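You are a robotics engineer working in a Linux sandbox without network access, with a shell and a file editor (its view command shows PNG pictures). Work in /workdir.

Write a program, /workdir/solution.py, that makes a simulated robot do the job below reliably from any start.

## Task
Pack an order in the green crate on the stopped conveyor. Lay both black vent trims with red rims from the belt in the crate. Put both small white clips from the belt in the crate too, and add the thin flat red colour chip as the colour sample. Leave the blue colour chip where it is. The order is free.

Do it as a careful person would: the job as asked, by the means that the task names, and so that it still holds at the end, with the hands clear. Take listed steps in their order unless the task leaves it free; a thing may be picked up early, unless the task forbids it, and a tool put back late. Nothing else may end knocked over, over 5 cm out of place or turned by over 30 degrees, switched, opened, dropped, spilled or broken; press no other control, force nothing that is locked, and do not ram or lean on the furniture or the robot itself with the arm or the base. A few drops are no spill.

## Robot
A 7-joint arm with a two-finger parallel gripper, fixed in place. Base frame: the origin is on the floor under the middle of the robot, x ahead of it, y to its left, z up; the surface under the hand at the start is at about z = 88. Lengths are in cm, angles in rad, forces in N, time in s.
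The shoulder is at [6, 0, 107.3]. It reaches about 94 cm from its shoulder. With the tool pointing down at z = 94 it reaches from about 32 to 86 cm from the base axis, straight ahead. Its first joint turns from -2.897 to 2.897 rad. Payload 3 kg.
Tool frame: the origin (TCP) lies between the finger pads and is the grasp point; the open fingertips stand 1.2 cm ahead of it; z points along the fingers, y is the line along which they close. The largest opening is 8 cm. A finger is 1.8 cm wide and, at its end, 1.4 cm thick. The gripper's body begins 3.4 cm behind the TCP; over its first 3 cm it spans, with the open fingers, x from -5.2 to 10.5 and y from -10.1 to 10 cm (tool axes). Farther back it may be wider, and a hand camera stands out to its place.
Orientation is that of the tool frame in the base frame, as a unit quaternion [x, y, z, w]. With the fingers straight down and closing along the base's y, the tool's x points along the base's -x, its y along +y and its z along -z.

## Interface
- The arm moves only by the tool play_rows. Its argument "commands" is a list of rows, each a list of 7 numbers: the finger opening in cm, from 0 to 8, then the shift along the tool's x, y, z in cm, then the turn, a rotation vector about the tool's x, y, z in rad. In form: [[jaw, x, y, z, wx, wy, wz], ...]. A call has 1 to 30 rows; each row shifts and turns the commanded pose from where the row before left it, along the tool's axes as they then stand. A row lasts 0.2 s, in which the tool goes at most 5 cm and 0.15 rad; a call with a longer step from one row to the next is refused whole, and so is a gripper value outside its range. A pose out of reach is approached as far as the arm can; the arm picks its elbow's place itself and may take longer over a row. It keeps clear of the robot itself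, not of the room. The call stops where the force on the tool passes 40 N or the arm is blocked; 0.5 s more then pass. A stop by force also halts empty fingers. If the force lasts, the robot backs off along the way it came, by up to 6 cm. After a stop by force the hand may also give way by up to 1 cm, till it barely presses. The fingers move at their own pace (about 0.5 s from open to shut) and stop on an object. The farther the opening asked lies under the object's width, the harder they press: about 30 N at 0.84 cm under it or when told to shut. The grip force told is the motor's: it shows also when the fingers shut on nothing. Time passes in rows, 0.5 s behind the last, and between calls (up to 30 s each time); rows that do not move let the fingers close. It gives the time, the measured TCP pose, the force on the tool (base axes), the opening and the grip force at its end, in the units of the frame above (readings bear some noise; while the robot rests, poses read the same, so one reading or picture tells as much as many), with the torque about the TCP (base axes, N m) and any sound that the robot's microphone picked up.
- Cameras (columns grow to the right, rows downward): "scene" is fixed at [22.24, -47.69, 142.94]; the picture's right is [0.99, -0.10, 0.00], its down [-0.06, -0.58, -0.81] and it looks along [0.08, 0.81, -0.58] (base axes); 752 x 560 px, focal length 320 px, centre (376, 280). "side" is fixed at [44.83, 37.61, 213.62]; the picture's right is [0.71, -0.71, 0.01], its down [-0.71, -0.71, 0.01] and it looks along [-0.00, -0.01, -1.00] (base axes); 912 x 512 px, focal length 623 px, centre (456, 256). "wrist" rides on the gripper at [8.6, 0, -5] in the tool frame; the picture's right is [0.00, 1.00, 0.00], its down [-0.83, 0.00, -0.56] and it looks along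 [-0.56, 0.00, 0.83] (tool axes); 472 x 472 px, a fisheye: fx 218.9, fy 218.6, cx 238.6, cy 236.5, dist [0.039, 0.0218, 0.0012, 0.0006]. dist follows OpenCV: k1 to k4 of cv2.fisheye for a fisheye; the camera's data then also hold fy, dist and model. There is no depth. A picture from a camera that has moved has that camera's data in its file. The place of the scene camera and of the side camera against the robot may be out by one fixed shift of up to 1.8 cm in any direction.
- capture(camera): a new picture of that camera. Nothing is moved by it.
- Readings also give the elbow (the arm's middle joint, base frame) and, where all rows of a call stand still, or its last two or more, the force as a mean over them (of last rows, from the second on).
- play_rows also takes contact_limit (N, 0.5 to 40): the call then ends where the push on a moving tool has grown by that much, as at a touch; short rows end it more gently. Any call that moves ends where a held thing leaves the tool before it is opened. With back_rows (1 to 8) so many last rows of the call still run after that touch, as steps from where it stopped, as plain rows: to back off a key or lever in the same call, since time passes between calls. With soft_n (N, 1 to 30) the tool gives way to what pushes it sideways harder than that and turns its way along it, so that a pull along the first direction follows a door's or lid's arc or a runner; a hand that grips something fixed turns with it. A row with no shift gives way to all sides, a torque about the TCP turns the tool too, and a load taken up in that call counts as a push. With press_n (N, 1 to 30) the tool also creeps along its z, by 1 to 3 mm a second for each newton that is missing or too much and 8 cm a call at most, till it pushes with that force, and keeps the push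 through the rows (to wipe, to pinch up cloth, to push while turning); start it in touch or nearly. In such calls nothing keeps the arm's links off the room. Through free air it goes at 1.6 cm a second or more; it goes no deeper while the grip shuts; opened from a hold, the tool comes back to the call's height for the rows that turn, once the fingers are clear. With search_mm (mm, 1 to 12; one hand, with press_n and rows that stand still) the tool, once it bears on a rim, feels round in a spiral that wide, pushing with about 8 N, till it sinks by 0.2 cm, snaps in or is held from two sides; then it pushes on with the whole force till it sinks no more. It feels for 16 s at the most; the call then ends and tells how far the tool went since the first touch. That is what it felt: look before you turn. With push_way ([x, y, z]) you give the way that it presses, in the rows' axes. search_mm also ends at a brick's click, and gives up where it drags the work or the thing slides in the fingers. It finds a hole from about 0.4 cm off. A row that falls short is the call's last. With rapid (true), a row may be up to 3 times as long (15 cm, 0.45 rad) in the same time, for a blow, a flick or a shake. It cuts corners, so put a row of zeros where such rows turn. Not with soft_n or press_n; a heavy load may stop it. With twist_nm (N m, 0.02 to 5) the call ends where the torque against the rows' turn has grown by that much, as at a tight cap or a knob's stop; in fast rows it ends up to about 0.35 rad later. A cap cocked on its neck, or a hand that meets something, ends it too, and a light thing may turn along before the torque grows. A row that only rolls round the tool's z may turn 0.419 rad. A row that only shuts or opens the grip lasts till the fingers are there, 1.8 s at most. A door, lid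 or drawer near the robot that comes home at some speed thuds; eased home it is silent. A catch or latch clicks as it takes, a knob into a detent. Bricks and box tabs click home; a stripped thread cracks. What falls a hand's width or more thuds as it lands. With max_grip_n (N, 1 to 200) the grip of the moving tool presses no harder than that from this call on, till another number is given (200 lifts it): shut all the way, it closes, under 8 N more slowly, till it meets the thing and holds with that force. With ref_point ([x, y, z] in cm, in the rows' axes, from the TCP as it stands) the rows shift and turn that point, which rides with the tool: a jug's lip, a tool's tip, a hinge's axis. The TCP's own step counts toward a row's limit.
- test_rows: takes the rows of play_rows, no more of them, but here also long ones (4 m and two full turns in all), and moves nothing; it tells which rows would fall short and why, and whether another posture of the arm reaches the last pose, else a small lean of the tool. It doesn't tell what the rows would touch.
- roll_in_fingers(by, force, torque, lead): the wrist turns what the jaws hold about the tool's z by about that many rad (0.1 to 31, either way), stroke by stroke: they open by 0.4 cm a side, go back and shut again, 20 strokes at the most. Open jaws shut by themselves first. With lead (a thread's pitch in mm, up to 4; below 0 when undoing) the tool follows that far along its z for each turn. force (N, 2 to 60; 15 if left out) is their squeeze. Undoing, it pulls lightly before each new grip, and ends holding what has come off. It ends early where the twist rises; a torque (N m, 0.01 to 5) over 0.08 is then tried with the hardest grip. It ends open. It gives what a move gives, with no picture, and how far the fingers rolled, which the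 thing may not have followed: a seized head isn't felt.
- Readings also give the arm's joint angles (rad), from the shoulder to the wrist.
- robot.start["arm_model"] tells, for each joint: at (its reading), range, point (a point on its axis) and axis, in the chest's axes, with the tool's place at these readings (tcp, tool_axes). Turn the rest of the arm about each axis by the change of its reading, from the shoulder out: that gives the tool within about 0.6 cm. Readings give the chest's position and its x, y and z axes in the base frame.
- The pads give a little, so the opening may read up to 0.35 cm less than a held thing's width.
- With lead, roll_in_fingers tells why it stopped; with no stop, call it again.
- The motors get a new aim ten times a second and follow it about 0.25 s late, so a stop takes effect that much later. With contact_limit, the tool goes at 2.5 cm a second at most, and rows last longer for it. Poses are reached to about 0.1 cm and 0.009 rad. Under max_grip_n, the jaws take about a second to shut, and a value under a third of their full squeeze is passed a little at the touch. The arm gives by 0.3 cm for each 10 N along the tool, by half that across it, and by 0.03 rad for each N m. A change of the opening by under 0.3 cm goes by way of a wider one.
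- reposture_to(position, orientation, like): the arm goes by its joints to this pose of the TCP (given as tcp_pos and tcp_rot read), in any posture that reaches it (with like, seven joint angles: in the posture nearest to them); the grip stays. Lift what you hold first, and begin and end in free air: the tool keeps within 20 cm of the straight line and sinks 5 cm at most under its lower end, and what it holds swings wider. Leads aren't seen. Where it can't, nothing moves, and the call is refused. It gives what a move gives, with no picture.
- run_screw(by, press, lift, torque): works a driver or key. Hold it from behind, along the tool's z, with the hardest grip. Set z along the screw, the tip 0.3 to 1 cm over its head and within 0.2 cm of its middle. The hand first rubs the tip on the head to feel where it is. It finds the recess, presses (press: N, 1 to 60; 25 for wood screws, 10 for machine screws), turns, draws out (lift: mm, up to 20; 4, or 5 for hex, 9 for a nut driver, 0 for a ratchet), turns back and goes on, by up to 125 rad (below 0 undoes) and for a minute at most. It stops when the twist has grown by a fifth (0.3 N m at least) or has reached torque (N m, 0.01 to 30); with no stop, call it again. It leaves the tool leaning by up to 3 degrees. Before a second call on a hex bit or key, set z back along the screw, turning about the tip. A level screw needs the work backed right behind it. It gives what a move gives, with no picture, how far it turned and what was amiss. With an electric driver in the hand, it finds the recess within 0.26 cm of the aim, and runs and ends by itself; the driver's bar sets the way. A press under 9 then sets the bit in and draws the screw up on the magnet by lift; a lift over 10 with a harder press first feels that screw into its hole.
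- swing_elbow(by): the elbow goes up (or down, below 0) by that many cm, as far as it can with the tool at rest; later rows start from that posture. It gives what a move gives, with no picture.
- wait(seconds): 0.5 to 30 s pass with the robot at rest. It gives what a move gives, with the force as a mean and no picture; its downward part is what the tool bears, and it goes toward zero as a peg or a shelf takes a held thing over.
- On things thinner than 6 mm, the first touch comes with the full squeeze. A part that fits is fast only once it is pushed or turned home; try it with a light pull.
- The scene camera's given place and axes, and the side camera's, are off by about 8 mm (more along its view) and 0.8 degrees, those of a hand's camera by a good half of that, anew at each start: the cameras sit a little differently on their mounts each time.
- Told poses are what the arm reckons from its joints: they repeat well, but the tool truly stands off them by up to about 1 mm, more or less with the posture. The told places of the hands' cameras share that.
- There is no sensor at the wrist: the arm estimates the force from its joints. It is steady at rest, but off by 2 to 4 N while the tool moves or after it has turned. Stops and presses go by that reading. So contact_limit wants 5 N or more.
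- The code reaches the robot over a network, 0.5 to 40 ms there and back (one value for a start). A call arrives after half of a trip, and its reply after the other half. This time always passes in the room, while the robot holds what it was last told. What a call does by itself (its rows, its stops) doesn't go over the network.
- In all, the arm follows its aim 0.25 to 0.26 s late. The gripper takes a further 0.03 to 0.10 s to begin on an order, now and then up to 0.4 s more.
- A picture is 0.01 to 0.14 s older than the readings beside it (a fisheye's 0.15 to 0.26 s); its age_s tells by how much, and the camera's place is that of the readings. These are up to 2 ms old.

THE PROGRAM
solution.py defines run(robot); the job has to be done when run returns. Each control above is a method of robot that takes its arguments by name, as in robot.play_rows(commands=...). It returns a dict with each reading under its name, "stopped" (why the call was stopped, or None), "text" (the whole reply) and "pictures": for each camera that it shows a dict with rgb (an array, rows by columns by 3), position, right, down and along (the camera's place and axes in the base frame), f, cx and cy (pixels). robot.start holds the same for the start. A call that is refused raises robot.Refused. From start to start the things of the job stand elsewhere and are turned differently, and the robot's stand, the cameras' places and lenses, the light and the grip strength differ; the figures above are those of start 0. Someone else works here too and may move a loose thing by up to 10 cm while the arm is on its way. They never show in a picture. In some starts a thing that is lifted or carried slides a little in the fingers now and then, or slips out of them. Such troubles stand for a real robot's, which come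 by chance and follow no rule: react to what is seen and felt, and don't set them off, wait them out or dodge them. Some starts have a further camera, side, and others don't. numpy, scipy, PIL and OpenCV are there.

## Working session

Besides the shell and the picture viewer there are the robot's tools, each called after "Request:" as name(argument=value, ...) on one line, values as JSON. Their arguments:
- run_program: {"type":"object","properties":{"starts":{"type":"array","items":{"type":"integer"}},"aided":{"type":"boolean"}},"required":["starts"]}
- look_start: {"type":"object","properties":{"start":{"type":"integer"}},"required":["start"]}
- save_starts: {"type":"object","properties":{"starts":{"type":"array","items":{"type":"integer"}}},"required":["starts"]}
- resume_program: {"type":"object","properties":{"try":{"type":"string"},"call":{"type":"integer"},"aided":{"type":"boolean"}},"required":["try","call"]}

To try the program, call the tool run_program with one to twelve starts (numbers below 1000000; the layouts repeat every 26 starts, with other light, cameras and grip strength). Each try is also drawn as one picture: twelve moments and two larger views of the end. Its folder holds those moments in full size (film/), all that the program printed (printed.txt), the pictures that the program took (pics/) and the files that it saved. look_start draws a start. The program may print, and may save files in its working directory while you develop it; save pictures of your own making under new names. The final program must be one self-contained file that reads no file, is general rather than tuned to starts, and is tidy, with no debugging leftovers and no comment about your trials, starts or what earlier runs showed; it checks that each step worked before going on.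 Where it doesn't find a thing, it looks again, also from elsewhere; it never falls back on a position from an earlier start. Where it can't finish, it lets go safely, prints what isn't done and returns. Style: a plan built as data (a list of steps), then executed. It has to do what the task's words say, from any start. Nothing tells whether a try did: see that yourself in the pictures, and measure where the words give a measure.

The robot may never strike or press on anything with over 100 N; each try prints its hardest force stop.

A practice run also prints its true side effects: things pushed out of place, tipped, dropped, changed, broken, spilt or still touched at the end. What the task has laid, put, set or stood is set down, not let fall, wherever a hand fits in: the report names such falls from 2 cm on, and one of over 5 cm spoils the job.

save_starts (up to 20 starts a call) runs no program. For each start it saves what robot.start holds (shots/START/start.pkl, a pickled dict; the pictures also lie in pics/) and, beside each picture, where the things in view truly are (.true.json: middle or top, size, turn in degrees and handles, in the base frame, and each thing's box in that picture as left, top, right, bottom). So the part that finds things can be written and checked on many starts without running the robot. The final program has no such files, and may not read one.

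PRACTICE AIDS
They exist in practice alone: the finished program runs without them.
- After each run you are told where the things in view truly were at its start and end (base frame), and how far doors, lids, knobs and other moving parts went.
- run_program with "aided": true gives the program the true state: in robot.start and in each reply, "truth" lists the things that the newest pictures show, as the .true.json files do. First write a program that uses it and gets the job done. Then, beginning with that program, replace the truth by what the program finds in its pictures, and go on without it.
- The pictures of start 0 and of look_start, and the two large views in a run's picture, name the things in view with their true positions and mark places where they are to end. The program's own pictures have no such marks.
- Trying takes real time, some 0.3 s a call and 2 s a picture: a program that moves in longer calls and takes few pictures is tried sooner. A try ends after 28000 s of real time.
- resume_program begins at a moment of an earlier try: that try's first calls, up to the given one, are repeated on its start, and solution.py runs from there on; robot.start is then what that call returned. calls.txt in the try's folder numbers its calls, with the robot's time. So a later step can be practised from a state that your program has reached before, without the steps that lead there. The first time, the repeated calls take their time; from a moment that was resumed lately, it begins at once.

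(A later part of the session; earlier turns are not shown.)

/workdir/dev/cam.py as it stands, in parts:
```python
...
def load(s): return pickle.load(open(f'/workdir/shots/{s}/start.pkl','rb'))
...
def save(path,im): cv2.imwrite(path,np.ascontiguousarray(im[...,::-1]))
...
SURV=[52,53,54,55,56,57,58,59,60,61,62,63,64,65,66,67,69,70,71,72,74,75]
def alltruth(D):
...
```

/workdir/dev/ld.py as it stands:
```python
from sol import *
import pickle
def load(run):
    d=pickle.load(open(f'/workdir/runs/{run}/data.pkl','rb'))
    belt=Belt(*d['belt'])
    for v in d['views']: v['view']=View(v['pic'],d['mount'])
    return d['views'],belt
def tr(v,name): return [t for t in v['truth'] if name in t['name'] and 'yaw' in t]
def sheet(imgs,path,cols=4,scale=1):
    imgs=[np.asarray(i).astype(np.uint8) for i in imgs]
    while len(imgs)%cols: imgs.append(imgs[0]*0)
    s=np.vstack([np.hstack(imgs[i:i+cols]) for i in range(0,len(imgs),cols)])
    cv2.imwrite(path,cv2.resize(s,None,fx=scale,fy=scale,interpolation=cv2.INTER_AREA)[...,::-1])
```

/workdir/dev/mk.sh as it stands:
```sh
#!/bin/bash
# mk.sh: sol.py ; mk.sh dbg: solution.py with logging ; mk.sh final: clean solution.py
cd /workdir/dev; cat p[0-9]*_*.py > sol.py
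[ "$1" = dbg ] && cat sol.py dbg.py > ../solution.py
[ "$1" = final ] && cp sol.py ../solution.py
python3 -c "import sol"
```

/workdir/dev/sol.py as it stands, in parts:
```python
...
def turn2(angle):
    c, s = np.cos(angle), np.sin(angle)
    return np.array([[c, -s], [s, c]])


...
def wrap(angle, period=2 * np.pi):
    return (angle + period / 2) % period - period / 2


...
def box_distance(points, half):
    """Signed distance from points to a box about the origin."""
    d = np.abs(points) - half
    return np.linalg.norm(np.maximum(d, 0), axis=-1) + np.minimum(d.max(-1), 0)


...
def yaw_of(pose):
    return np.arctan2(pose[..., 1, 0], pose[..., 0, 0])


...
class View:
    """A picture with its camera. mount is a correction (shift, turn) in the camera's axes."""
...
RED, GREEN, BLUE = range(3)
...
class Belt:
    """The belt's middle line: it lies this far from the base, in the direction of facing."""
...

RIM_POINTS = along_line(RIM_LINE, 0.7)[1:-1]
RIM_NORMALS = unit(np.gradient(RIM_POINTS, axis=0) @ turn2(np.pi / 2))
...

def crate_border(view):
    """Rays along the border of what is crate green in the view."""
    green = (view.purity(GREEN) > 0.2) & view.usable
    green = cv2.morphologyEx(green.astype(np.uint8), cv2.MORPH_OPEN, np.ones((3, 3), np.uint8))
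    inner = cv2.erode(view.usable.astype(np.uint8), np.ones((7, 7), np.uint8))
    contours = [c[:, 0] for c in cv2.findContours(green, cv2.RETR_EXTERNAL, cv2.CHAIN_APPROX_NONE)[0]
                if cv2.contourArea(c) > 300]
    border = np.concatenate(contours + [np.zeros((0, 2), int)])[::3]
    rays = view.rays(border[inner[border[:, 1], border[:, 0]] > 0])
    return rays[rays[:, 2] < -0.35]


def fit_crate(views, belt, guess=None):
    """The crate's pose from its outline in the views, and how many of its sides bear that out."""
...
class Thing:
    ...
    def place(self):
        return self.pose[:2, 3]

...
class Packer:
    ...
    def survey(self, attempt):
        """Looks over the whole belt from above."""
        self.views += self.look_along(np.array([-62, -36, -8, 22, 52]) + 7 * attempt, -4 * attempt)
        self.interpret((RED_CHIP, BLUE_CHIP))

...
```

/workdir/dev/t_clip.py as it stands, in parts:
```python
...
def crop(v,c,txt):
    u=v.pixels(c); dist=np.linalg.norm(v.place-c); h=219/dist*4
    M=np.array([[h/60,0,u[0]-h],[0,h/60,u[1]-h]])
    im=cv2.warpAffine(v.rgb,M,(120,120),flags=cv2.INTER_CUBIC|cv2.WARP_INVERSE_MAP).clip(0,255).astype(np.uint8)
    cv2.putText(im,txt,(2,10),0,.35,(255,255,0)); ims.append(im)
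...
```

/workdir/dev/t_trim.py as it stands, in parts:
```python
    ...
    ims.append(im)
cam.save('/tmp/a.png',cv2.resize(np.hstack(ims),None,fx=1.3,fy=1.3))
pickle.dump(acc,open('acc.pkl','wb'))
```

```bash
cd /workdir/dev; python3 - <<'E'
import re
s=open('p3_find.py').read()
old=s[s.index("def crate_border(view):"):s.index("    inner = cv2.erode(view.usable")]
new='''def crate_border(view):
    """Rays along the border of what is crate green in the view; the rim is paler than the walls."""
    purity = view.purity(GREEN) * view.usable
    walls = cv2.morphologyEx((purity > 0.22).astype(np.uint8), cv2.MORPH_OPEN, np.ones((3, 3), np.uint8))
    green = cv2.dilate(walls, cv2.getStructuringElement(cv2.MORPH_ELLIPSE, (13, 13))) * (purity > TH)
'''
s=s.replace(old,new).replace("RIM_POINTS = along_line","TH = 0.12\nRIM_POINTS = along_line")
open('p3_find.py','w').write(s)
E
./mk.sh; cat > t_crate.py <<'E'
import sol
from sol import *
import cam, pickle, sys
from multiprocessing import Pool
np.set_printoptions(precision=2,suppress=True,linewidth=200)
cal=pickle.load(open('cal.pkl','rb'))
def one(a):
    s,th=a; sol.TH=th
    D=cam.survey(s); V=[View(d['pic'],cal[s][2]) for d in D]; T=cam.alltruth(D); belt=Belt(*cal[s][:2])
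    t=[t for t in T if 'crate' in t['name']][0]
    v=min(V[:5],key=lambda v:np.linalg.norm(v.place[:2]-t['centre'][:2]))
    out=[]
    for vs in ([v],V[:5]):
        c,sides=fit_crate(vs,belt)
        out+=[*(c[:2,3]-t['centre'][:2]),np.degrees(wrap(yaw_of(c)-np.radians(t['yaw']),np.pi)),sides]
    return out+[np.linalg.norm(v.place[:2]-t['centre'][:2])]
with Pool(8) as p:
  for th in map(float,sys.argv[1:]):
    R=np.array(p.map(one,[(s,th) for s in cam.SURV]))
    print(th,'rms',np.sqrt((R**2).mean(0)),'max',np.abs(R).max(0),'minsides',R[:,3].min(),R[:,7].min())
print(R)
E
nproc; python3 t_crate.py 0.2 0.16 0.09 0.12
```

```text
2
0.2 rms [ 3.57  0.77 26.94  2.71  0.51  0.35  0.9   2.98 22.  ] max [13.99  3.02 89.85  4.    1.4   1.    1.96  4.   34.83] minsides 1.0 2.0
0.16 rms [ 0.38  0.22  0.99  3.46  0.31  0.2   0.65  3.67 22.  ] max [ 1.07  0.46  2.86  4.    1.02  0.39  1.52  4.   34.83] minsides 2.0 3.0
0.09 rms [ 0.3   0.18  0.56  3.84  0.27  0.19  0.57  3.96 22.  ] max [ 0.67  0.35  1.05  4.    0.6   0.42  0.97  4.   34.83] minsides 3.0 3.0
0.12 rms [ 0.3   0.19  0.66  3.75  0.26  0.17  0.54  3.96 22.  ] max [ 0.63  0.33  1.36  4.    0.58  0.37  0.89  4.   34.83] minsides 3.0 3.0
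[[ 0.04 -0.1   0.27  4.   -0.28  0.01  0.03  4.   14.46]
 [-0.15  0.22  0.5   4.   -0.2   0.15  0.43  4.   20.77]
 [ 0.22  0.05 -0.19  4.    0.21  0.17 -0.22  4.   12.8 ]
 [ 0.63  0.1  -1.28  3.    0.58  0.07 -0.7   3.   20.38]
 [-0.01  0.32 -0.68  4.    0.17  0.37 -0.85  4.   34.83]
 [ 0.43  0.02 -0.41  3.    0.09  0.03 -0.13  4.   11.06]
 [-0.41 -0.12  0.36  4.   -0.41 -0.11  0.4   4.   25.65]
 [-0.04 -0.13  0.43  3.   -0.18  0.01  0.76  4.   23.74]
 [ 0.12  0.18 -0.04  3.   -0.03  0.3   0.54  4.   30.3 ]
 [ 0.08  0.33 -0.97  4.   -0.12  0.27 -0.44  4.   19.82]
 [-0.29 -0.22  0.73  4.   -0.37 -0.1   0.33  4.   19.6 ]
 [ 0.13  0.   -0.29  3.   -0.06  0.05  0.08  4.   16.59]
 [ 0.02 -0.13 -0.39  4.   -0.1  -0.06 -0.01  4.   21.49]
 [-0.1   0.12 -1.13  4.   -0.38  0.06 -0.38  4.   18.86]
 [-0.17  0.1   0.46  4.   -0.25  0.05  0.85  4.   22.29]
 [-0.43  0.12  0.54  4.   -0.26  0.24  0.5   4.   30.16]
 [-0.63  0.31  0.05  4.   -0.53  0.36 -0.15  4.   26.03]
 [ 0.04 -0.19  0.27  4.   -0.13 -0.06 -0.08  4.   16.86]
 [ 0.52 -0.08  0.16  3.   -0.14 -0.02 -0.78  4.   17.75]
 [-0.33 -0.16  1.36  4.   -0.23  0.25  0.64  4.   19.6 ]
 [ 0.05 -0.33 -0.89  4.   -0.   -0.14 -0.78  4.   25.41]
 [ 0.24  0.17 -0.52  4.    0.02  0.08 -0.89  4.   19.15]]
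```

```bash
cd /workdir/dev; cat > t_cr2.py <<'E'
from sol import *
import cam, pickle, sys
cal=pickle.load(open('cal.pkl','rb'))
ims=[]
for s in cam.SURV[:12]:
    D=cam.survey(s); V=[View(d['pic'],cal[s][2]) for d in D]; T=cam.alltruth(D); belt=Belt(*cal[s][:2])
    t=[t for t in T if 'crate' in t['name']][0]
    im=np.full((350,440,3),255,np.uint8)
    R=turn2(np.radians(t['yaw']))
    f=lambda p:tuple((np.array(p)*9+[220,175]).astype(int))
    cv2.rectangle(im,f((-20,-15)),f((20,15)),(0,0,0),1)
    for v,col in zip(sorted(V[:5],key=lambda v:np.linalg.norm(v.place[:2]-t['centre'][:2])),[(255,0,0),(0,0,255)]):
        r=crate_border(v); h=(v.place[:2]+r[:,:2]*(100-v.place[2])/r[:,2:]-t['centre'][:2])@R
        for p in h: cv2.circle(im,f(p),1,col,-1)
        cv2.circle(im,f((v.place[:2]-t['centre'][:2])@R),4,col,1)
    cv2.putText(im,f"{s} {t['size']}",(100,170),0,.5,(0,0,0)); ims.append(im)
from ld import sheet; sheet(ims,'/tmp/a.png',4)
E
python3 t_cr2.py
```

```text
(no output)
```

View /tmp/a.png

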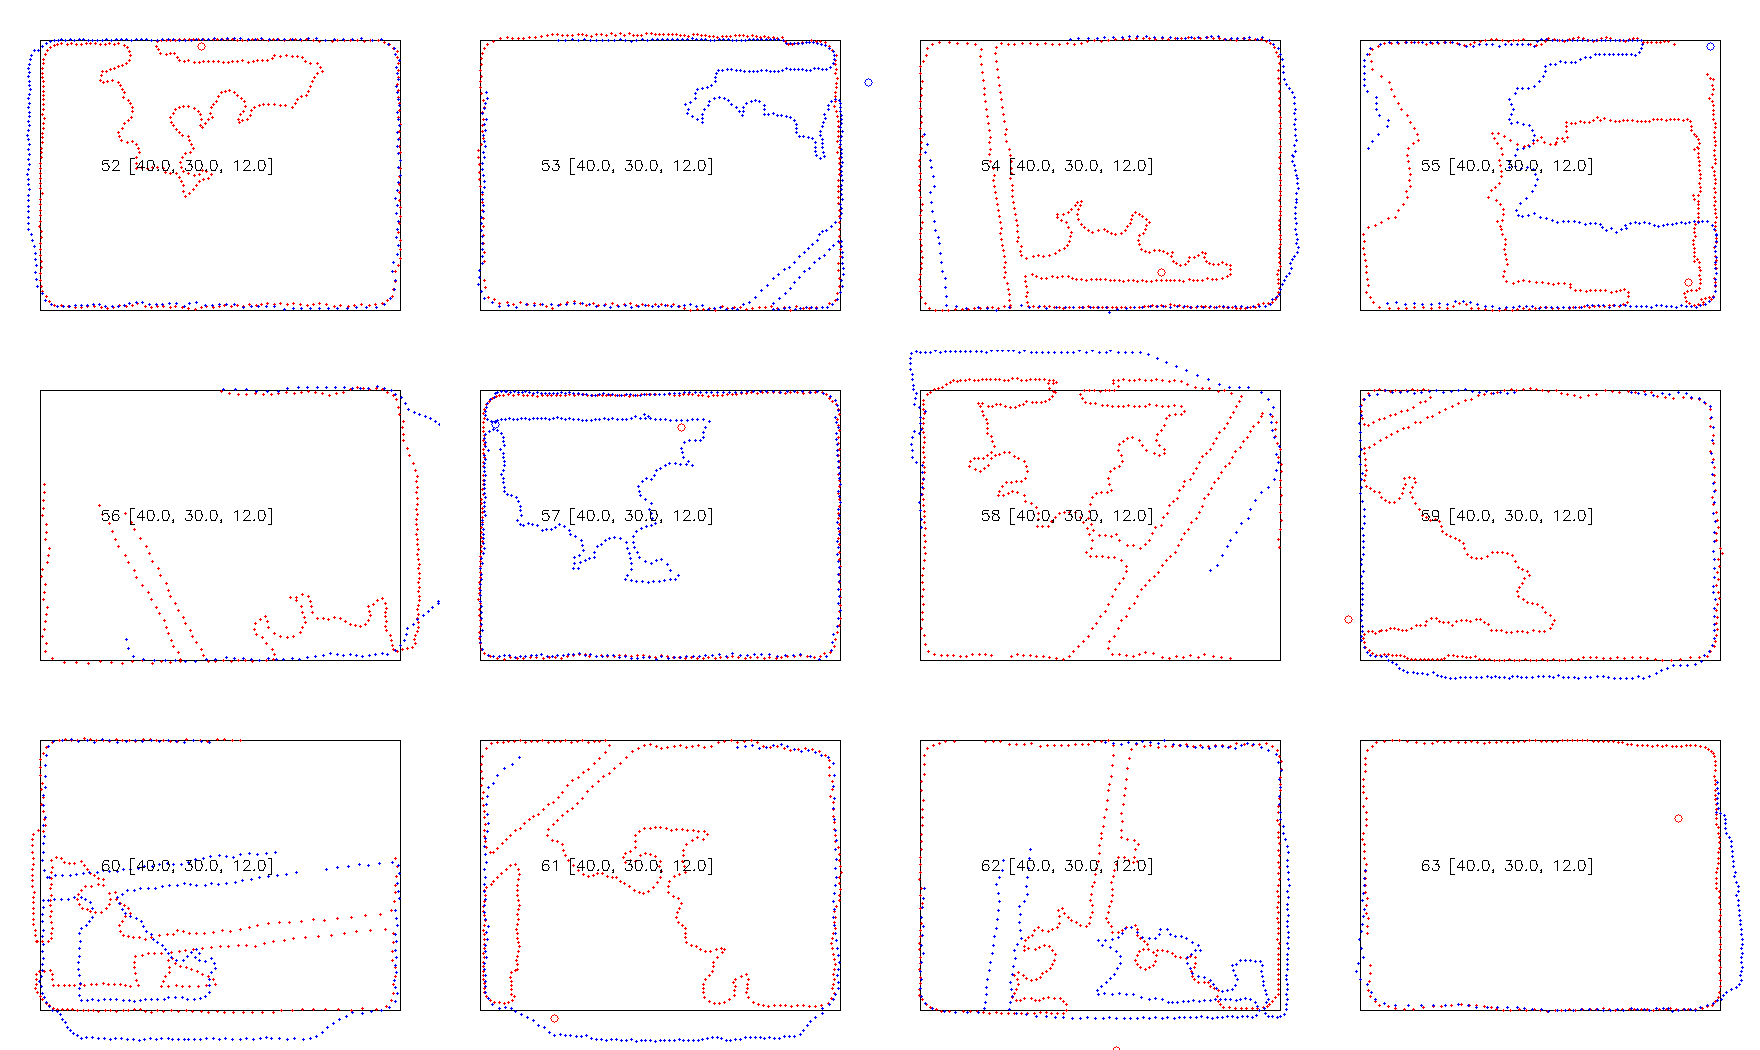

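```bash
cd /workdir/dev; cat > t_cr3.py <<'E'
from sol import *
import cam, pickle, sys
np.set_printoptions(precision=2,suppress=True,linewidth=200)
cal=pickle.load(open('cal.pkl','rb'))
E_,R_=[],[]
for s in cam.SURV:
    D=cam.survey(s); V=[View(d['pic'],cal[s][2]) for d in D]; T=cam.alltruth(D)
    t=[t for t in T if 'crate' in t['name']][0]; R=turn2(np.radians(t['yaw']))
    for v in V[:5]:
        if np.linalg.norm(v.place[:2]-t['centre'][:2])>45: continue
        r=crate_border(v); E_.append(np.tile([*((v.place[:2]-t['centre'][:2])@R),v.place[2]],(len(r),1))); R_.append(np.column_stack([r[:,:2]@R,r[:,2]]))
e,r=np.vstack(E_),np.vstack(R_)
def mis(x):
    sl=[(0,x[0],x[1],1.5),(x[2],x[3],x[4],x[6]),(x[5],x[3],x[4],x[6])]
    return np.min([box_distance(e[:,:2]+r[:,:2]*(88+z-e[:,2:])/r[:,2:],np.array([a,b])-c)-c for z,a,b,c in sl],0)
f=least_squares(mis,[18.5,13.5,11,20,15,12,2.2],loss='cauchy',f_scale=.25); print(f.x,len(e),np.median(abs(f.fun)))
E
python3 t_cr3.py
```

```text
[18.74 13.71 10.38 19.83 14.79 11.87  2.2 ] 12778 0.3596134451773021
```

```bash
cd /workdir/dev; sed -i 's/^CRATE_SLICES = .*/CRATE_SLICES = ((0.0, 18.7, 13.7, 1.5), (10.4, 19.8, 14.8, 2.2), (11.9, 19.8, 14.8, 2.2))/' p1_head.py; ./mk.sh; python3 t_crate.py 0.10 0.12 | head -2
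python3 -c "
from ld import *
V,b=load('010_start79')
for i in (10,12,24,27,29,31):
    v=V[i];c,s=fit_crate([v['view']],b);t=tr(v,'crate')[0]
    print(i,v['step'],None if c is None else (c[:2,3].round(2),np.degrees(yaw_of(c)).round(1)),s,t['centre'],t['yaw'])"
```

```text
0.1 rms [ 0.18  0.15  0.63  3.92  0.15  0.16  0.56  3.92 22.  ] max [ 0.42  0.36  1.21  4.    0.37  0.52  0.95  4.   34.83] minsides 3.0 3.0
0.12 rms [ 0.18  0.14  0.59  3.96  0.14  0.14  0.53  3.96 22.  ] max [ 0.41  0.34  1.21  4.    0.33  0.44  1.12  4.   34.83] minsides 3.0 3.0
10 take_stock (array([ 62.19, -36.32]), np.float64(42.9)) 4 [62.2, -36.3, 94.0] -137.0
12 look_at_crate (array([ 62.19, -36.36]), np.float64(42.9)) 4 [62.2, -36.3, 94.0] -137.0
24 look_at_crate (array([ 62.13, -36.31]), np.float64(43.0)) 4 [62.2, -36.3, 94.0] -137.0
27 look_at_crate (array([ 62.12, -36.33]), np.float64(43.1)) 4 [62.2, -36.3, 94.0] -137.0
29 look_at_crate (array([ 62.12, -36.29]), np.float64(43.1)) 4 [62.2, -36.3, 94.0] -137.0
31 look_at_crate (array([ 62.15, -36.24]), np.float64(43.4)) 4 [62.2, -36.3, 94.0] -137.0
```

```bash
cd /workdir/dev; sed -i '/^TH = 0.12$/d; s/(purity > TH)/(purity > 0.12)/' p3_find.py; ./mk.sh dbg
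```

```text
(no output)
```

Request:
run_program(starts=[108,110,112,119,124,104], aided=true)

```text
start 108: the program ran to its end; ended at 327 s after 141 calls; force stops 0; side effects: none; picture: runs/011_start108/film.png
truly, at the start (base frame, cm): white trim clip middle [38.2, -37.3, 89.1], turned -133.0 degrees; green crate middle [3.8, -88.8, 94.0], turned 74.0 degrees; white trim clip middle [62.8, -22.9, 89.1], turned 178.0 degrees; red colour chip middle [51.5, -59.8, 88.1], turned -150.0 degrees; red-rimmed vent trim middle [61.5, -43.0, 89.0], turned -48.0 degrees; good crate top [3.8, -88.8, 88.4], turned 74.0 degrees; red-rimmed vent trim middle [32.3, -64.5, 89.0], turned -120.0 degrees
truly, at the end (base frame, cm): white trim clip middle [8.7, -77.5, 89.5], turned 74.0 degrees; green crate middle [3.7, -88.3, 94.0], turned 72.0 degrees; white trim clip middle [12.7, -83.5, 89.5], turned -120.0 degrees; red colour chip middle [3.5, -85.9, 92.3], turned 158.0 degrees; red-rimmed vent trim middle [2.4, -91.3, 89.4], turned -12.0 degrees; good crate top [3.7, -88.3, 88.4], turned 72.0 degrees; red-rimmed vent trim middle [1.9, -91.3, 91.4], turned 161.0 degrees
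draw the crate clear of the rods: the arm was stopped (stopped in row 7: the force on the tool changed by as much as was asked; the commanded pose now lies on the row's line, as far along as the tool got)
The order is packed.
real 546 cpu 37

start 110: the program ran to its end; ended at 294 s after 142 calls; force stops 2, the hardest at 40 N; side effects: none; picture: runs/011_start110/film.png
truly, at the start (base frame, cm): white trim clip middle [41.2, 2.7, 89.1], turned 78.0 degrees; green crate middle [43.4, -58.2, 94.0], turned -124.0 degrees; white trim clip middle [41.3, 35.1, 89.1], turned 28.0 degrees; red colour chip middle [34.8, 7.1, 88.1], turned 21.0 degrees; red-rimmed vent trim middle [40.9, 22.8, 89.0], turned -93.0 degrees; good crate top [43.4, -58.2, 88.4], turned -124.0 degrees; red-rimmed vent trim middle [34.0, -13.8, 89.0], turned -109.0 degrees
truly, at the end (base frame, cm): white trim clip middle [37.8, -54.5, 89.5], turned 47.0 degrees; green crate middle [43.2, -58.7, 94.0], turned -124.0 degrees; white trim clip middle [41.3, -49.0, 89.5], turned -15.0 degrees; red colour chip middle [53.5, -57.1, 88.5], turned 57.0 degrees; red-rimmed vent trim middle [40.6, 22.8, 89.0], turned -93.0 degrees; good crate top [43.2, -58.7, 88.4], turned -124.0 degrees; red-rimmed vent trim middle [34.0, -13.8, 89.0], turned -109.0 degrees
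truly, parts that move: conveyor ramp dial turns from 0 (shut) to 270 (open) degrees: 100 at the start, 100 to 100 on the way, 100 at the end; conveyor speed dial turns from 0 (shut) to 270 (open) degrees: 135 at the start, 135 to 135 on the way, 135 at the end
solution.py:326: RuntimeWarning: invalid value encountered in divide
  middle = np.array([moments["m10"], moments["m01"]]) / moments["m00"]
lay both vent trims in the crate: the fingers missed the vent trim
lay both vent trims in the crate: the vent trim cannot be reached
lay both vent trims in the crate: the arm was stopped (stopped in row 6: the force on the tool changed by as much as was asked; the commanded pose now lies on the row's line, as far along as the tool got)
lay both vent trims in the crate: the arm was stopped (stopped in row 6: the force on the tool passed its limit at 40 N (the readings are from after the stop); the commanded pose is now the measured one)
lay both vent trims in the crate: the arm was stopped (stopped in row 6: the force on the tool changed by as much as was asked; the commanded pose now lies on the row's line, as far along as the tool got)
lay both vent trims in the crate: the arm was stopped (stopped in row 7: the force on the tool changed by as much as was asked; the commanded pose now lies on the row's line, as far along as the tool got)
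lay both vent trims in the crate: the arm was stopped (stopped in row 6: the force on the tool changed by as much as was asked; the commanded pose now lies on the row's line, as far along as the tool got)
lay both vent trims in the crate: the arm was stopped (stopped in row 1: the force on the tool changed by as much as was asked; the commanded pose now lies on the row's line, as far along as the tool got)
put both clips in the crate: the fingers missed the white clip
Not done: lay both vent trims in the crate
real 461 cpu 36

start 112: the program ran to its end; ended at 144 s after 69 calls; force stops 0; side effects: good crate was pushed out of place; good crate is still touched; picture: runs/011_start112/film.png
truly, at the start (base frame, cm): white trim clip middle [35.2, 36.9, 89.1], turned -55.0 degrees; green crate middle [88.4, 4.4, 94.0], turned 51.0 degrees; white trim clip middle [13.6, 70.4, 89.1], turned -61.0 degrees; red colour chip middle [50.0, 54.9, 88.1], turned -146.0 degrees; red-rimmed vent trim middle [33.1, 60.0, 89.0], turned -48.0 degrees; good crate top [88.4, 4.4, 88.4], turned 51.0 degrees; red-rimmed vent trim middle [59.4, 27.5, 89.0], turned -21.0 degrees
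truly, at the end (base frame, cm): white trim clip middle [35.2, 36.9, 89.1], turned -55.0 degrees; green crate middle [75.2, 14.7, 94.0], turned 50.0 degrees; white trim clip middle [13.6, 70.4, 89.1], turned -61.0 degrees; red colour chip middle [50.0, 54.9, 88.1], turned -146.0 degrees; red-rimmed vent trim middle [33.1, 60.0, 89.0], turned -48.0 degrees; good crate top [75.2, 14.7, 88.4], turned 50.0 degrees; red-rimmed vent trim middle [52.4, 32.2, 89.0], turned 131.0 degrees
rate: the arm was stopped (stopped in row 2: the force on the tool changed by as much as was asked; the commanded pose now lies on the row's line, as far along as the tool got)
put both clips in the crate: the arm was stopped (stopped in row 2: the force on the tool changed by as much as was asked; the commanded pose now lies on the row's line, as far along as the tool got)
put both clips in the crate: the arm was stopped (stopped in row 2: the force on the tool changed by as much as was asked; the commanded pose now lies on the row's line, as far along as the tool got)
add the red chip: the arm was stopped (stopped in row 2: the force on the tool changed by as much as was asked; the commanded pose now lies on the row's line, as far along as the tool got)
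add the red chip: the arm was stopped (stopped in row 2: the force on the tool changed by as much as was asked; the commanded pose now lies on the row's line, as far along as the tool got)
add the red chip: the arm was stopped (stopped in row 2: the force on the tool changed by as much as was asked; the commanded pose now lies on the row's line, as far along as the tool got)
add the red chip: the arm was stopped (stopped in row 2: the force on the tool changed by as much as was asked; the commanded pose now lies on the row's line, as far along as the tool got)
add the red chip: the arm was stopped (stopped in row 2: the force on the tool changed by as much as was asked; the commanded pose now lies on the row's line, as far along as the tool got)
add the red chip: the arm was stopped (stopped in row 2: the force on the tool changed by as much as was asked; the commanded pose now lies on the row's line, as far along as the tool got)
push the crate back to its place: the arm was stopped (stopped in row 2: the force on the tool changed by as much as was asked; the commanded pose now lies on the row's line, as far along as the tool got)
push the crate back to its place: the arm was stopped (stopped in row 2: the force on the tool changed by as much as was asked; the commanded pose now lies on the row's line, as far along as the tool got)
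push the crate back to its place: the arm was stopped (stopped in row 2: the force on the tool changed by as much as was asked; the commanded pose now lies on the row's line, as far along as the tool got)
Not done: draw the crate clear of the rods; lay both vent trims in the crate; put both clips in the crate; add the red chip; push the crate back to its place
real 238 cpu 27

start 119: the program ran to its end; ended at 314 s after 135 calls; force stops 2, the hardest at 40 N; side effects: none; picture: runs/011_start119/film.png
truly, at the start (base frame, cm): white trim clip middle [48.9, -29.6, 89.1], turned 109.0 degrees; green crate middle [9.3, -82.5, 94.0], turned -117.0 degrees; white trim clip middle [48.8, -15.3, 89.1], turned 103.0 degrees; red colour chip middle [55.4, -33.0, 88.1], turned 97.0 degrees; red-rimmed vent trim middle [69.1, -20.0, 89.0], turned -133.0 degrees; good crate top [9.3, -82.5, 88.4], turned -117.0 degrees; red-rimmed vent trim middle [36.9, -52.6, 89.0], turned 64.0 degrees
truly, at the end (base frame, cm): white trim clip middle [12.9, -70.6, 89.5], turned -163.0 degrees; green crate middle [9.2, -82.2, 94.0], turned -117.0 degrees; white trim clip middle [18.6, -79.6, 89.5], turned 177.0 degrees; red colour chip middle [8.7, -84.1, 92.2], turned -26.0 degrees; red-rimmed vent trim middle [7.0, -85.6, 89.4], turned 152.0 degrees; good crate top [9.2, -82.2, 88.4], turned -117.0 degrees; red-rimmed vent trim middle [7.4, -85.2, 91.4], turned -21.0 degrees
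truly, parts that move: conveyor speed dial turns from 0 (shut) to 270 (open) degrees: 135 at the start, 135 to 135 on the way, 135 at the end; conveyor ramp dial turns from 0 (shut) to 270 (open) degrees: 100 at the start, 100 to 100 on the way, 100 at the end; conveyor direction switch turns from -20 (shut) to 20 (open) degrees: -20 at the start, -20 to -20 on the way, -20 at the end; conveyor run switch turns from -20 (shut) to 20 (open) degrees: 20 at the start, 20 to 20 on the way, 20 at the end
The order is packed.
real 503 cpu 33

start 124: the program ran to its end; ended at 282 s after 126 calls; force stops 1, the hardest at 40 N; side effects: none; picture: runs/011_start124/film.png
truly, at the start (base frame, cm): white trim clip middle [56.4, -0.4, 89.1], turned 153.0 degrees; green crate middle [53.5, -57.6, 94.0], turned -93.0 degrees; white trim clip middle [50.0, 34.6, 89.1], turned -89.0 degrees; red colour chip middle [64.1, 1.9, 88.1], turned 92.0 degrees; red-rimmed vent trim middle [59.4, 22.8, 89.0], turned -91.0 degrees; good crate top [53.5, -57.6, 88.4], turned -93.0 degrees; red-rimmed vent trim middle [49.1, -14.9, 89.0], turned -94.0 degrees
truly, at the end (base frame, cm): white trim clip middle [51.6, -46.5, 89.5], turned 63.0 degrees; green crate middle [53.4, -57.7, 94.0], turned -93.0 degrees; white trim clip middle [56.3, -46.3, 89.5], turned -179.0 degrees; red colour chip middle [53.9, -54.3, 92.4], turned -1.0 degrees; red-rimmed vent trim middle [53.4, -61.3, 89.4], turned 173.0 degrees; good crate top [53.4, -57.7, 88.4], turned -93.0 degrees; red-rimmed vent trim middle [53.2, -61.1, 91.4], turned 1.0 degrees
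The order is packed.
real 447 cpu 27

start 104: the program ran to its end; ended at 236 s after 98 calls; force stops 0; side effects: none; picture: runs/011_start104/film.png
truly, at the start (base frame, cm): white trim clip middle [18.2, 50.6, 89.1], turned 109.0 degrees; green crate middle [67.0, 22.8, 94.0], turned -41.0 degrees; white trim clip middle [-0.1, 69.2, 89.1], turned -31.0 degrees; red colour chip middle [39.1, 73.9, 88.1], turned -30.0 degrees; red-rimmed vent trim middle [19.3, 79.9, 89.0], turned -25.0 degrees; good crate top [67.0, 22.8, 88.4], turned -41.0 degrees; red-rimmed vent trim middle [45.8, 54.0, 89.0], turned -55.0 degrees
truly, at the end (base frame, cm): white trim clip middle [57.3, 28.8, 89.5], turned 67.0 degrees; green crate middle [67.0, 22.8, 94.0], turned -41.0 degrees; white trim clip middle [67.9, 31.4, 89.5], turned -156.0 degrees; red colour chip middle [69.9, 20.0, 92.4], turned 48.0 degrees; red-rimmed vent trim middle [70.0, 20.3, 89.4], turned -131.0 degrees; good crate top [67.0, 22.8, 88.4], turned -41.0 degrees; red-rimmed vent trim middle [70.1, 20.2, 91.4], turned -132.0 degrees
truly, parts that move: conveyor speed dial turns from 0 (shut) to 270 (open) degrees: 135 at the start, 135 to 135 on the way, 135 at the end; conveyor ramp dial turns from 0 (shut) to 270 (open) degrees: 100 at the start, 100 to 100 on the way, 100 at the end
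The order is packed.
real 380 cpu 25
```

```bash
cd /workdir/dev; cat > show.sh <<'E'
#!/bin/bash
# show.sh rundir from to [width]: lines between call numbers
grep -v '^       \[' /workdir/runs/$1/log.txt | grep -v '^>> notice' | grep -v '^>> sight' | grep -v '^[0-9]* capture' | sed -e "s/np.float64//g; s/'//g; s/, /,/g; s/play_ //; s/stopped in row \([0-9]*\): the force on the tool changed.*/TOUCH\1/; s/stopped in row \([0-9]*\): the force on the tool passed.*/FORCE\1/; s/cpu[0-9]* //" | { [ -n "$Q" ] && cat || sed 's/ q \[[^]]*\]//'; } | awk -v a=${2:-0} -v b=${3:-999} '/^[0-9]+ /{n=$1} n>=a&&n<=b' | cut -c1-${4:-170}
E
./show.sh 011_start110 20 62
```

```text
20 19  t36 [39.08,-3.41,116.47] F [-0.5,3.1,-1.1] gap 8.01 0.1   
21 19  t40 [35.7,-48.2,125.13] F [-0.5,-1.4,-0.2] gap 8.01 0.0   
23 5  t42 [42.25,-56.56,124.97] F [0.3,-2.5,-1.2] gap 8.01 0.0   
   crate [ 43.09 -58.43] 56.5
   things [(vent ,34.0,-13.6,-109.1),(vent ,40.83,22.67,-93.6),(red c,34.83,7.07,21.5),(blue ,44.06,42.16,89.7),(white,41.08,2.67,0.0),(white,41.25,35.24,0.0)]
   belt Belt(facing=(0.0),distance=(40.75)) rods [-56.79 -79.  ] mount [ 0.24 -0.21  0.6  -0.   -0.01  0.01]
>> draw_crate_out 0
>> slide_crate Haul(outward=(0.9854509403996442),length=(13.96790147692796))
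25 2  t57 [42.24,-56.55,124.98] F [-0.1,-2.4,-0.5] gap 8.01 0.2   
26 12  t60 [52.25,-44.71,104.57] F [-0.7,-4.9,0.5] gap 8.01 0.1   
27 12 9 t63 [52.25,-44.67,98.93] F [2.3,-0.6,-0.3] gap 8.01 0.0   
28 16 28 t67 [56.26,-38.59,99.07] F [-3.7,-1.9,1.1] gap 7.98 0.1   
29 16 28 t71 [60.54,-32.2,99.06] F [-4.0,-7.2,2.7] gap 8.01 0.2   
>> look_at_crate cpu21
30 3 9 t72 [60.04,-32.92,98.88] F [-0.1,0.7,0.7] gap 8.01 0.1   
31 4  t73 [59.84,-33.27,104.55] F [0.6,0.3,-0.2] gap 8.01 0.1   
32 13  t76 [50.62,-47.03,124.97] F [0.2,3.5,-1.2] gap 8.01 0.1   
   crate [ 51.21 -47.45] 56.5
>> pack vent trim 2 0
>> take vent trim[40.83 22.67]
34 2  t78 [50.62,-47.02,124.98] F [0.0,3.7,-0.5] gap 2.73 0.0   
35 20  t82 [50.71,21.34,104.46] F [0.7,7.1,-0.8] gap 2.73 0.0   
   things [(vent ,40.92,22.84,-93.2),(vent ,34.0,-13.6,-109.1),(white,41.08,2.67,0.0),(white,41.25,35.24,0.0),(blue ,44.06,42.16,89.7),(red c,34.83,7.07,21.5)]
37 6  t85 [51.01,21.56,92.9] F [-0.1,6.7,-1.4] gap 2.73 0.0   
38 7 9 t87 [51.12,21.58,89.87] F [-0.4,0.9,0.7] gap 2.73 0.1   
39 2  t88 [51.09,21.56,89.88] F [-0.6,1.5,0.9] gap 1.95 0.1 FORCE1
40 2  t89 [51.09,21.56,89.88] F [-0.4,1.6,0.9] gap 2.65 0.0   
!! trouble take the fingers missed the vent trim
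!! trouble pack the fingers missed the vent trim
41 7  t91 [51.09,21.63,104.56] F [-1.9,-0.1,0.0] gap 2.65 0.0   
>> pack vent trim 2 1
>> take vent trim[ 34.  -13.6]
42 2  t92 [51.09,21.62,104.51] F [-1.8,0.0,0.1] gap 2.65 0.0   
!! trouble take the vent trim cannot be reached
!! trouble pack the vent trim cannot be reached
>> pack vent trim 2 2
>> take vent trim[40.92 22.84]
43 2  t93 [51.09,21.62,104.51] F [-1.8,0.1,0.3] gap 2.65 0.0   
44 1  t94 [51.09,21.64,104.64] F [-2.0,-0.2,0.5] gap 2.65 0.1   
   things [(vent ,40.89,22.85,-93.6),(vent ,34.0,-13.6,-109.1),(white,41.08,2.67,0.0),(white,41.25,35.24,0.0),(blue ,44.06,42.16,89.7),(red c,34.83,7.07,21.5)]
46 7  t96 [51.04,21.42,92.41] F [-0.9,1.8,-0.3] gap 2.65 0.1   
47 6 9 t99 [51.06,21.6,89.83] F [0.8,0.6,2.4] gap 2.65 0.0 TOUCH6
!! trouble take the arm was stopped (TOUCH6
!! trouble pack the arm was stopped (TOUCH6
48 7  t100 [50.97,21.51,104.65] F [-0.4,-0.7,0.6] gap 2.65 0.1   
>> pack vent trim 2 3
>> take vent trim[40.89 22.85]
49 2  t101 [50.96,21.49,104.6] F [-0.3,-0.3,0.9] gap 2.65 0.0   
   things [(vent ,40.83,22.84,-93.7),(vent ,34.0,-13.6,-109.1),(white,41.08,2.67,0.0),(white,41.25,35.24,0.0),(blue ,44.06,42.16,89.7),(red c,34.83,7.07,21.5)]
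51 7  t105 [50.92,21.48,92.53] F [-0.5,-0.9,0.9] gap 2.65 0.0   
52 6 9 t107 [50.99,21.44,89.86] F [-0.6,-0.1,1.8] gap 2.65 0.2 FORCE6
!! trouble take the arm was stopped (FORCE6
!! trouble pack the arm was stopped (FORCE6
53 7  t109 [50.93,21.51,104.66] F [0.0,-0.7,-0.1] gap 2.65 0.0   
>> pack vent trim 2 4
>> take vent trim[40.83 22.84]
54 2  t110 [50.94,21.5,104.64] F [0.3,-0.5,-0.3] gap 2.65 0.1   
   things [(vent ,40.82,22.82,-93.7),(vent ,34.0,-13.6,-109.1),(white,41.08,2.67,0.0),(white,41.25,35.24,0.0),(blue ,44.06,42.16,89.7),(red c,34.83,7.07,21.5)]
56 7  t112 [50.94,21.45,92.46] F [1.3,0.3,-0.1] gap 2.65 0.1   
57 6 9 t114 [51.0,21.44,89.85] F [-0.7,-0.1,2.9] gap 2.68 0.2 TOUCH6
!! trouble take the arm was stopped (TOUCH6
!! trouble pack the arm was stopped (TOUCH6
58 7  t116 [50.87,21.48,104.61] F [-0.7,-1.0,-0.1] gap 2.65 0.1   
>> pack vent trim 2 5
>> take vent trim[40.82 22.82]
59 2  t117 [50.88,21.47,104.58] F [-0.3,-1.0,0.1] gap 2.65 0.0   
   things [(vent ,40.76,22.82,-93.8),(vent ,34.0,-13.6,-109.1),(white,41.08,2.67,0.0),(white,41.25,35.24,0.0),(blue ,44.06,42.16,89.7),(red c,34.83,7.07,21.5)]
61 7  t120 [50.87,21.48,92.55] F [-0.9,0.2,-0.8] gap 2.65 0.0   
62 7 9 t123 [50.93,21.48,89.84] F [-0.2,-0.4,2.7] gap 2.68 0.5 TOUCH7
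!! trouble take the arm was stopped (TOUCH7
!! trouble pack the arm was stopped (TOUCH7
```

```bash
cd /workdir/dev; ./show.sh 011_start112 20 48; grep -n -B3 -A2 'passed its limit' ../runs/011_start119/log.txt ../runs/011_start124/log.txt -h | cut -c1-200 | grep -v capture
```

```text
21 4  t39 [76.94,3.65,125.0] F [0.6,-0.1,1.3] gap 8.0 0.1   
   crate [88.87  4.91] 50.6
   things [(vent ,59.51,27.51,-21.3),(vent ,33.15,59.97,-48.4),(red c,50.09,54.92,34.9),(blue ,21.68,76.32,135.0),(white,13.62,70.64,0.0),(white,35.4,36.89,0.0)]
   belt Belt(facing=(0.7853981633974484),distance=(65.75)) rods [-51.73 -74.48] mount [-0.01 -0.29 -0.07 -0.01  0.01  0.01]
>> draw_crate_out 0
>> take vent trim[59.51 27.51]
23 2  t57 [76.91,3.68,125.03] F [1.8,-1.2,1.5] gap 2.66 0.0   
24 15  t60 [65.45,27.61,104.61] F [0.5,-1.5,2.2] gap 2.66 0.0   
25 13  t64 [57.17,17.26,104.61] F [1.8,-2.5,1.7] gap 2.66 0.0   
   things [(vent ,59.21,27.52,-21.6),(vent ,33.15,59.97,-48.4),(white,13.62,70.64,0.0),(white,35.4,36.89,0.0),(blue ,21.68,76.32,135.0),(red c,50.09,54.92,34.9)]
27 6  t66 [56.73,17.22,92.92] F [0.7,-1.7,5.2] gap 2.66 0.0   
28 7 9 t68 [56.76,17.27,89.84] F [-0.1,-1.3,-1.7] gap 2.66 0.1   
29 2  t69 [56.77,17.3,89.86] F [-0.2,0.9,-2.7] gap 1.28 26.6   
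30 7  t71 [56.81,17.28,104.58] F [1.1,-1.2,-7.0] gap 1.28 26.6   
>> lay m3.89 [60.44 41.03 90.2   2.36  0.  ]
31 23  t76 [58.6,29.16,104.62] F [-0.3,0.8,-6.5] gap 1.28 27.1   
32 23  t82 [60.48,41.12,104.61] F [-1.3,2.9,-6.0] gap 1.31 26.8   
33 26 9 t87 [60.56,41.08,91.87] F [-0.9,-2.5,-2.7] gap 1.31 26.7   
34 17 5.5 t91 [60.43,40.95,90.24] F [1.2,2.1,-0.8] gap 1.28 26.6 TOUCH15
35 2  t92 [60.43,40.94,90.24] F [0.9,1.1,-1.4] gap 2.59 0.0   
>> slide_crate Haul(outward=(2.4547855279694706),length=(17.725526318875975))
36 2  t96 [60.45,40.95,90.43] F [3.5,2.4,0.7] gap 7.97 0.2   
37 7  t98 [60.36,41.17,104.45] F [2.1,1.3,-2.1] gap 8.0 0.1   
38 10  t100 [77.89,13.96,104.57] F [1.1,2.5,-2.0] gap 8.0 0.1   
39 13 9 t104 [79.98,12.21,98.94] F [0.0,-1.2,-1.4] gap 8.0 0.1   
40 19 28 t108 [73.04,17.85,99.32] F [8.1,-5.4,10.9] gap 7.97 0.1   
41 19 28 t112 [65.19,24.16,98.78] F [8.2,-5.7,7.3] gap 8.0 0.3   
>> look_at_crate cpu27
42 3 9 t114 [66.43,23.16,99.47] F [4.0,-5.9,6.3] gap 7.97 0.1 TOUCH3
!! trouble look_at_crate the arm was stopped (TOUCH3
!! trouble slide_crate the arm was stopped (TOUCH3
!! trouble draw_crate_out the arm was stopped (TOUCH3
43 2 9 t115 [66.44,23.28,99.47] F [0.2,-2.0,3.4] gap 7.97 0.0 TOUCH2
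44 2 9 t116 [66.42,23.26,99.5] F [6.1,-0.3,-0.8] gap 8.0 0.2 TOUCH2
45 2 9 t117 [66.39,23.25,99.5] F [2.3,-1.7,2.1] gap 8.0 0.5 TOUCH2
46 2 9 t118 [66.41,23.26,99.5] F [0.2,-0.9,1.3] gap 8.0 0.0 TOUCH2
47 2 9 t119 [66.41,23.29,99.5] F [2.0,-3.5,1.1] gap 8.0 0.3 TOUCH2
48 2 9 t120 [66.42,23.24,99.53] F [1.5,0.6,1.3] gap 8.0 0.8 TOUCH2
44-   things [('vent ', 36.9, -52.62, 63.3), ('vent ', 69.4, -19.79, -133.7), ('white', 48.82, -29.67, 0.0), ('white', 48.76, -15.31, 0.0), ('blue ', 81.86, -8.95, 45.4), ('red c', 55.43, -33.13, 97.8
45-26 play_ 6  t58 [46.82, -55.87, 92.89] F [1.7, 2.9, 2.0] gap 2.73 0.0 q [-0.8  0.6 -0.2  1.6  0.1  1.   1. ]   
46-27 play_ 6 9 t60 [46.86, -55.97, 89.85] F [0.5, 0.7, -0.5] gap 2.73 0.1 q [-0.8  0.6 -0.2  1.6  0.1  0.9  0.9]   
47:28 play_ 2  t61 [46.87, -55.95, 89.86] F [0.5, 0.7, -1.0] gap 1.57 0.0 q [-0.8  0.6 -0.2  1.6  0.1  0.9  0.9] stopped in row 1: the force on the tool passed its limit at 40 N (the readings are from
48-29 play_ 7  t63 [46.86, -56.03, 104.64] F [-0.1, 0.0, -3.1] gap 1.3 26.0 q [-0.8  0.5 -0.2  1.5  0.1  1.2  1. ]   
49->> lay cpu20 m1.98 [ 33.5  -40.04  89.76   3.93   0.  ]
--
149-   things [('white', 48.97, -14.95, 0.0), ('blue ', 81.86, -8.95, 45.4), ('red c', 55.75, -32.77, 98.3)]
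150-93 play_ 7  t225 [48.93, -15.0, 92.34] F [2.9, 0.3, 2.5] gap 4.97 0.0 q [-0.3 -0.  -0.   2.5 -0.   0.6  1.4]   
151-94 play_ 7 9 t227 [49.0, -14.89, 89.29] F [-0.5, 0.7, -1.3] gap 4.97 0.0 q [-0.3  0.  -0.   2.5  0.   0.6  1.4]   
152:95 play_ 2  t228 [49.0, -14.92, 89.52] F [-1.7, 0.3, 2.4] gap 1.78 0.0 q [-0.3  0.  -0.   2.5  0.   0.6  1.4] stopped in row 1: the force on the tool passed its limit at 40 N (the readings are fro
153-96 play_ 8  t230 [48.91, -14.93, 104.47] F [-1.1, 0.3, -2.5] gap 0.97 26.2 q [-0.3 -0.2 -0.   2.4  0.   1.   1.4]   
154->> lay cpu29 m0.95 [ 26.1  -64.85  89.92   2.68   0.  ]
--
114-   things [('white', 50.01, 34.73, 0.0), ('white', 56.54, -0.43, 0.0), ('blue ', 59.07, 37.15, 90.2), ('red c', 64.23, 1.82, 91.4)]
115-74 play_ 7  t161 [50.08, 34.67, 92.23] F [4.6, 1.5, 1.3] gap 4.99 0.0 q [ 0.4  0.2  0.2  2.2 -0.1  0.7 -2.4]   
116-75 play_ 6 9 t162 [50.05, 34.71, 89.33] F [-0.5, 1.5, 0.2] gap 4.99 0.0 q [ 0.4  0.3  0.2  2.2 -0.1  0.7 -2.4]   
117:76 play_ 2  t163 [50.01, 34.71, 89.5] F [-0.5, -2.5, 2.6] gap 1.45 0.1 q [ 0.4  0.3  0.2  2.2 -0.1  0.7 -2.4] stopped in row 1: the force on the tool passed its limit at 40 N (the readings are fro
118-77 play_ 8  t165 [49.97, 34.72, 104.53] F [-1.3, 1.3, -1.2] gap 0.94 23.4 q [ 0.4  0.1  0.3  2.1 -0.   1.  -2.5]   
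119->> lay cpu22 m1.32 [ 56.22 -35.35  89.9    4.67   0.  ]
```

```bash
cd /workdir/runs/011_start112; ls film; python3 -c "
from PIL import Image
import glob
f=sorted(glob.glob('film/*'));im=Image.open(f[-1]);print(im.size)
im=Image.open('film.png');print(im.size); w,h=im.size; im.crop((0,h*0.55,w,h)).save('/tmp/a.png')"; cd /workdir/dev; ./show.sh 011_start108 20 50 | grep -v things
```

```text
00_0s.png
01_13s.png
02_21s.png
03_38s.png
04_63s.png
05_76s.png
06_82s.png
07_96s.png
08_112s.png
09_126s.png
10_134s.png
11_144s.png
(640, 400)
(1280, 1000)
20 17  t38 [7.91,-70.17,124.98] F [1.5,-0.7,0.6] gap 8.0 0.1   
22 4  t39 [3.98,-74.73,125.02] F [0.0,0.1,1.4] gap 8.0 0.2   
   crate [  3.72 -88.56] 72.9
   belt Belt(facing=(-0.7853981633974483),distance=(65.5)) rods [-61.73] mount [ 0.21  0.66 -0.24  0.01 -0.    0.01]
>> draw_crate_out 0
>> take vent trim[ 32.07 -64.22]
24 2  t55 [4.01,-74.73,125.01] F [-0.3,-0.5,1.8] gap 2.73 0.1   
25 26  t61 [22.47,-60.06,104.68] F [-2.0,-1.2,-0.5] gap 2.73 0.0   
27 6  t63 [22.84,-60.16,92.93] F [-1.9,-0.6,-0.7] gap 2.73 0.0   
28 7 9 t65 [22.8,-60.2,90.83] F [-1.1,2.2,1.6] gap 2.73 0.0 TOUCH7
!! trouble take the arm was stopped (TOUCH7
!! trouble draw_crate_out the arm was stopped (TOUCH7
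29 7  t67 [22.87,-60.05,104.55] F [-1.6,0.9,-2.1] gap 2.73 0.1   
>> draw_crate_out 1
>> take vent trim[ 32.55 -64.15]
30 2  t70 [22.84,-60.05,104.58] F [-1.9,1.2,-2.3] gap 2.73 0.2   
32 4  t72 [21.69,-54.0,104.59] F [-0.8,0.6,-1.4] gap 2.73 0.1   
34 6  t75 [21.66,-53.83,92.77] F [0.5,2.4,-0.5] gap 2.73 0.1   
35 7 9 t77 [21.67,-53.78,89.81] F [-1.1,-0.3,1.4] gap 2.73 0.0   
36 2  t78 [21.71,-53.78,89.82] F [1.0,-1.6,0.0] gap 1.3 34.7   
37 7  t80 [21.57,-53.83,104.52] F [-0.4,-3.2,-6.2] gap 1.3 35.2   
>> lay m1.89 [ 27.41 -52.49  89.96   3.93   0.  ]
38 6  t82 [27.41,-52.53,104.6] F [-2.0,-2.9,-2.1] gap 1.3 34.5   
39 27 9 t87 [27.36,-52.58,91.61] F [2.9,1.7,-2.5] gap 1.3 35.4   
40 17 5.5 t91 [27.48,-52.43,89.84] F [-2.2,0.0,-2.3] gap 1.3 34.6 TOUCH16
41 2  t92 [27.48,-52.43,89.85] F [-1.7,-0.4,-0.5] gap 2.6 0.1   
>> slide_crate Haul(outward=(1.2729045100628364),length=(9.349894345552324))
42 2  t95 [27.45,-52.42,89.91] F [-4.1,0.9,1.5] gap 7.97 0.1   
43 7  t97 [27.45,-52.66,104.55] F [-0.8,0.8,-4.1] gap 8.0 0.0   
44 23  t102 [8.57,-72.73,104.55] F [2.3,-2.1,2.2] gap 8.0 0.1   
45 12 9 t105 [8.53,-72.83,98.95] F [-1.3,0.8,1.3] gap 8.0 0.1   
46 22 28 t110 [11.53,-62.9,99.17] F [-3.1,-9.0,2.2] gap 8.0 0.2   
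>> look_at_crate cpu27
47 3 9 t111 [11.21,-63.98,98.89] F [1.8,2.0,-0.1] gap 8.0 0.1   
48 4  t112 [11.14,-64.09,104.64] F [1.5,2.0,-2.5] gap 8.0 0.0   
49 7  t115 [6.29,-69.81,125.03] F [0.1,2.3,-0.7] gap 8.0 0.1   
   crate [  6.44 -79.58] 72.4
>> pack vent trim 2 0
>> take vent trim[ 61.23 -42.87]
```

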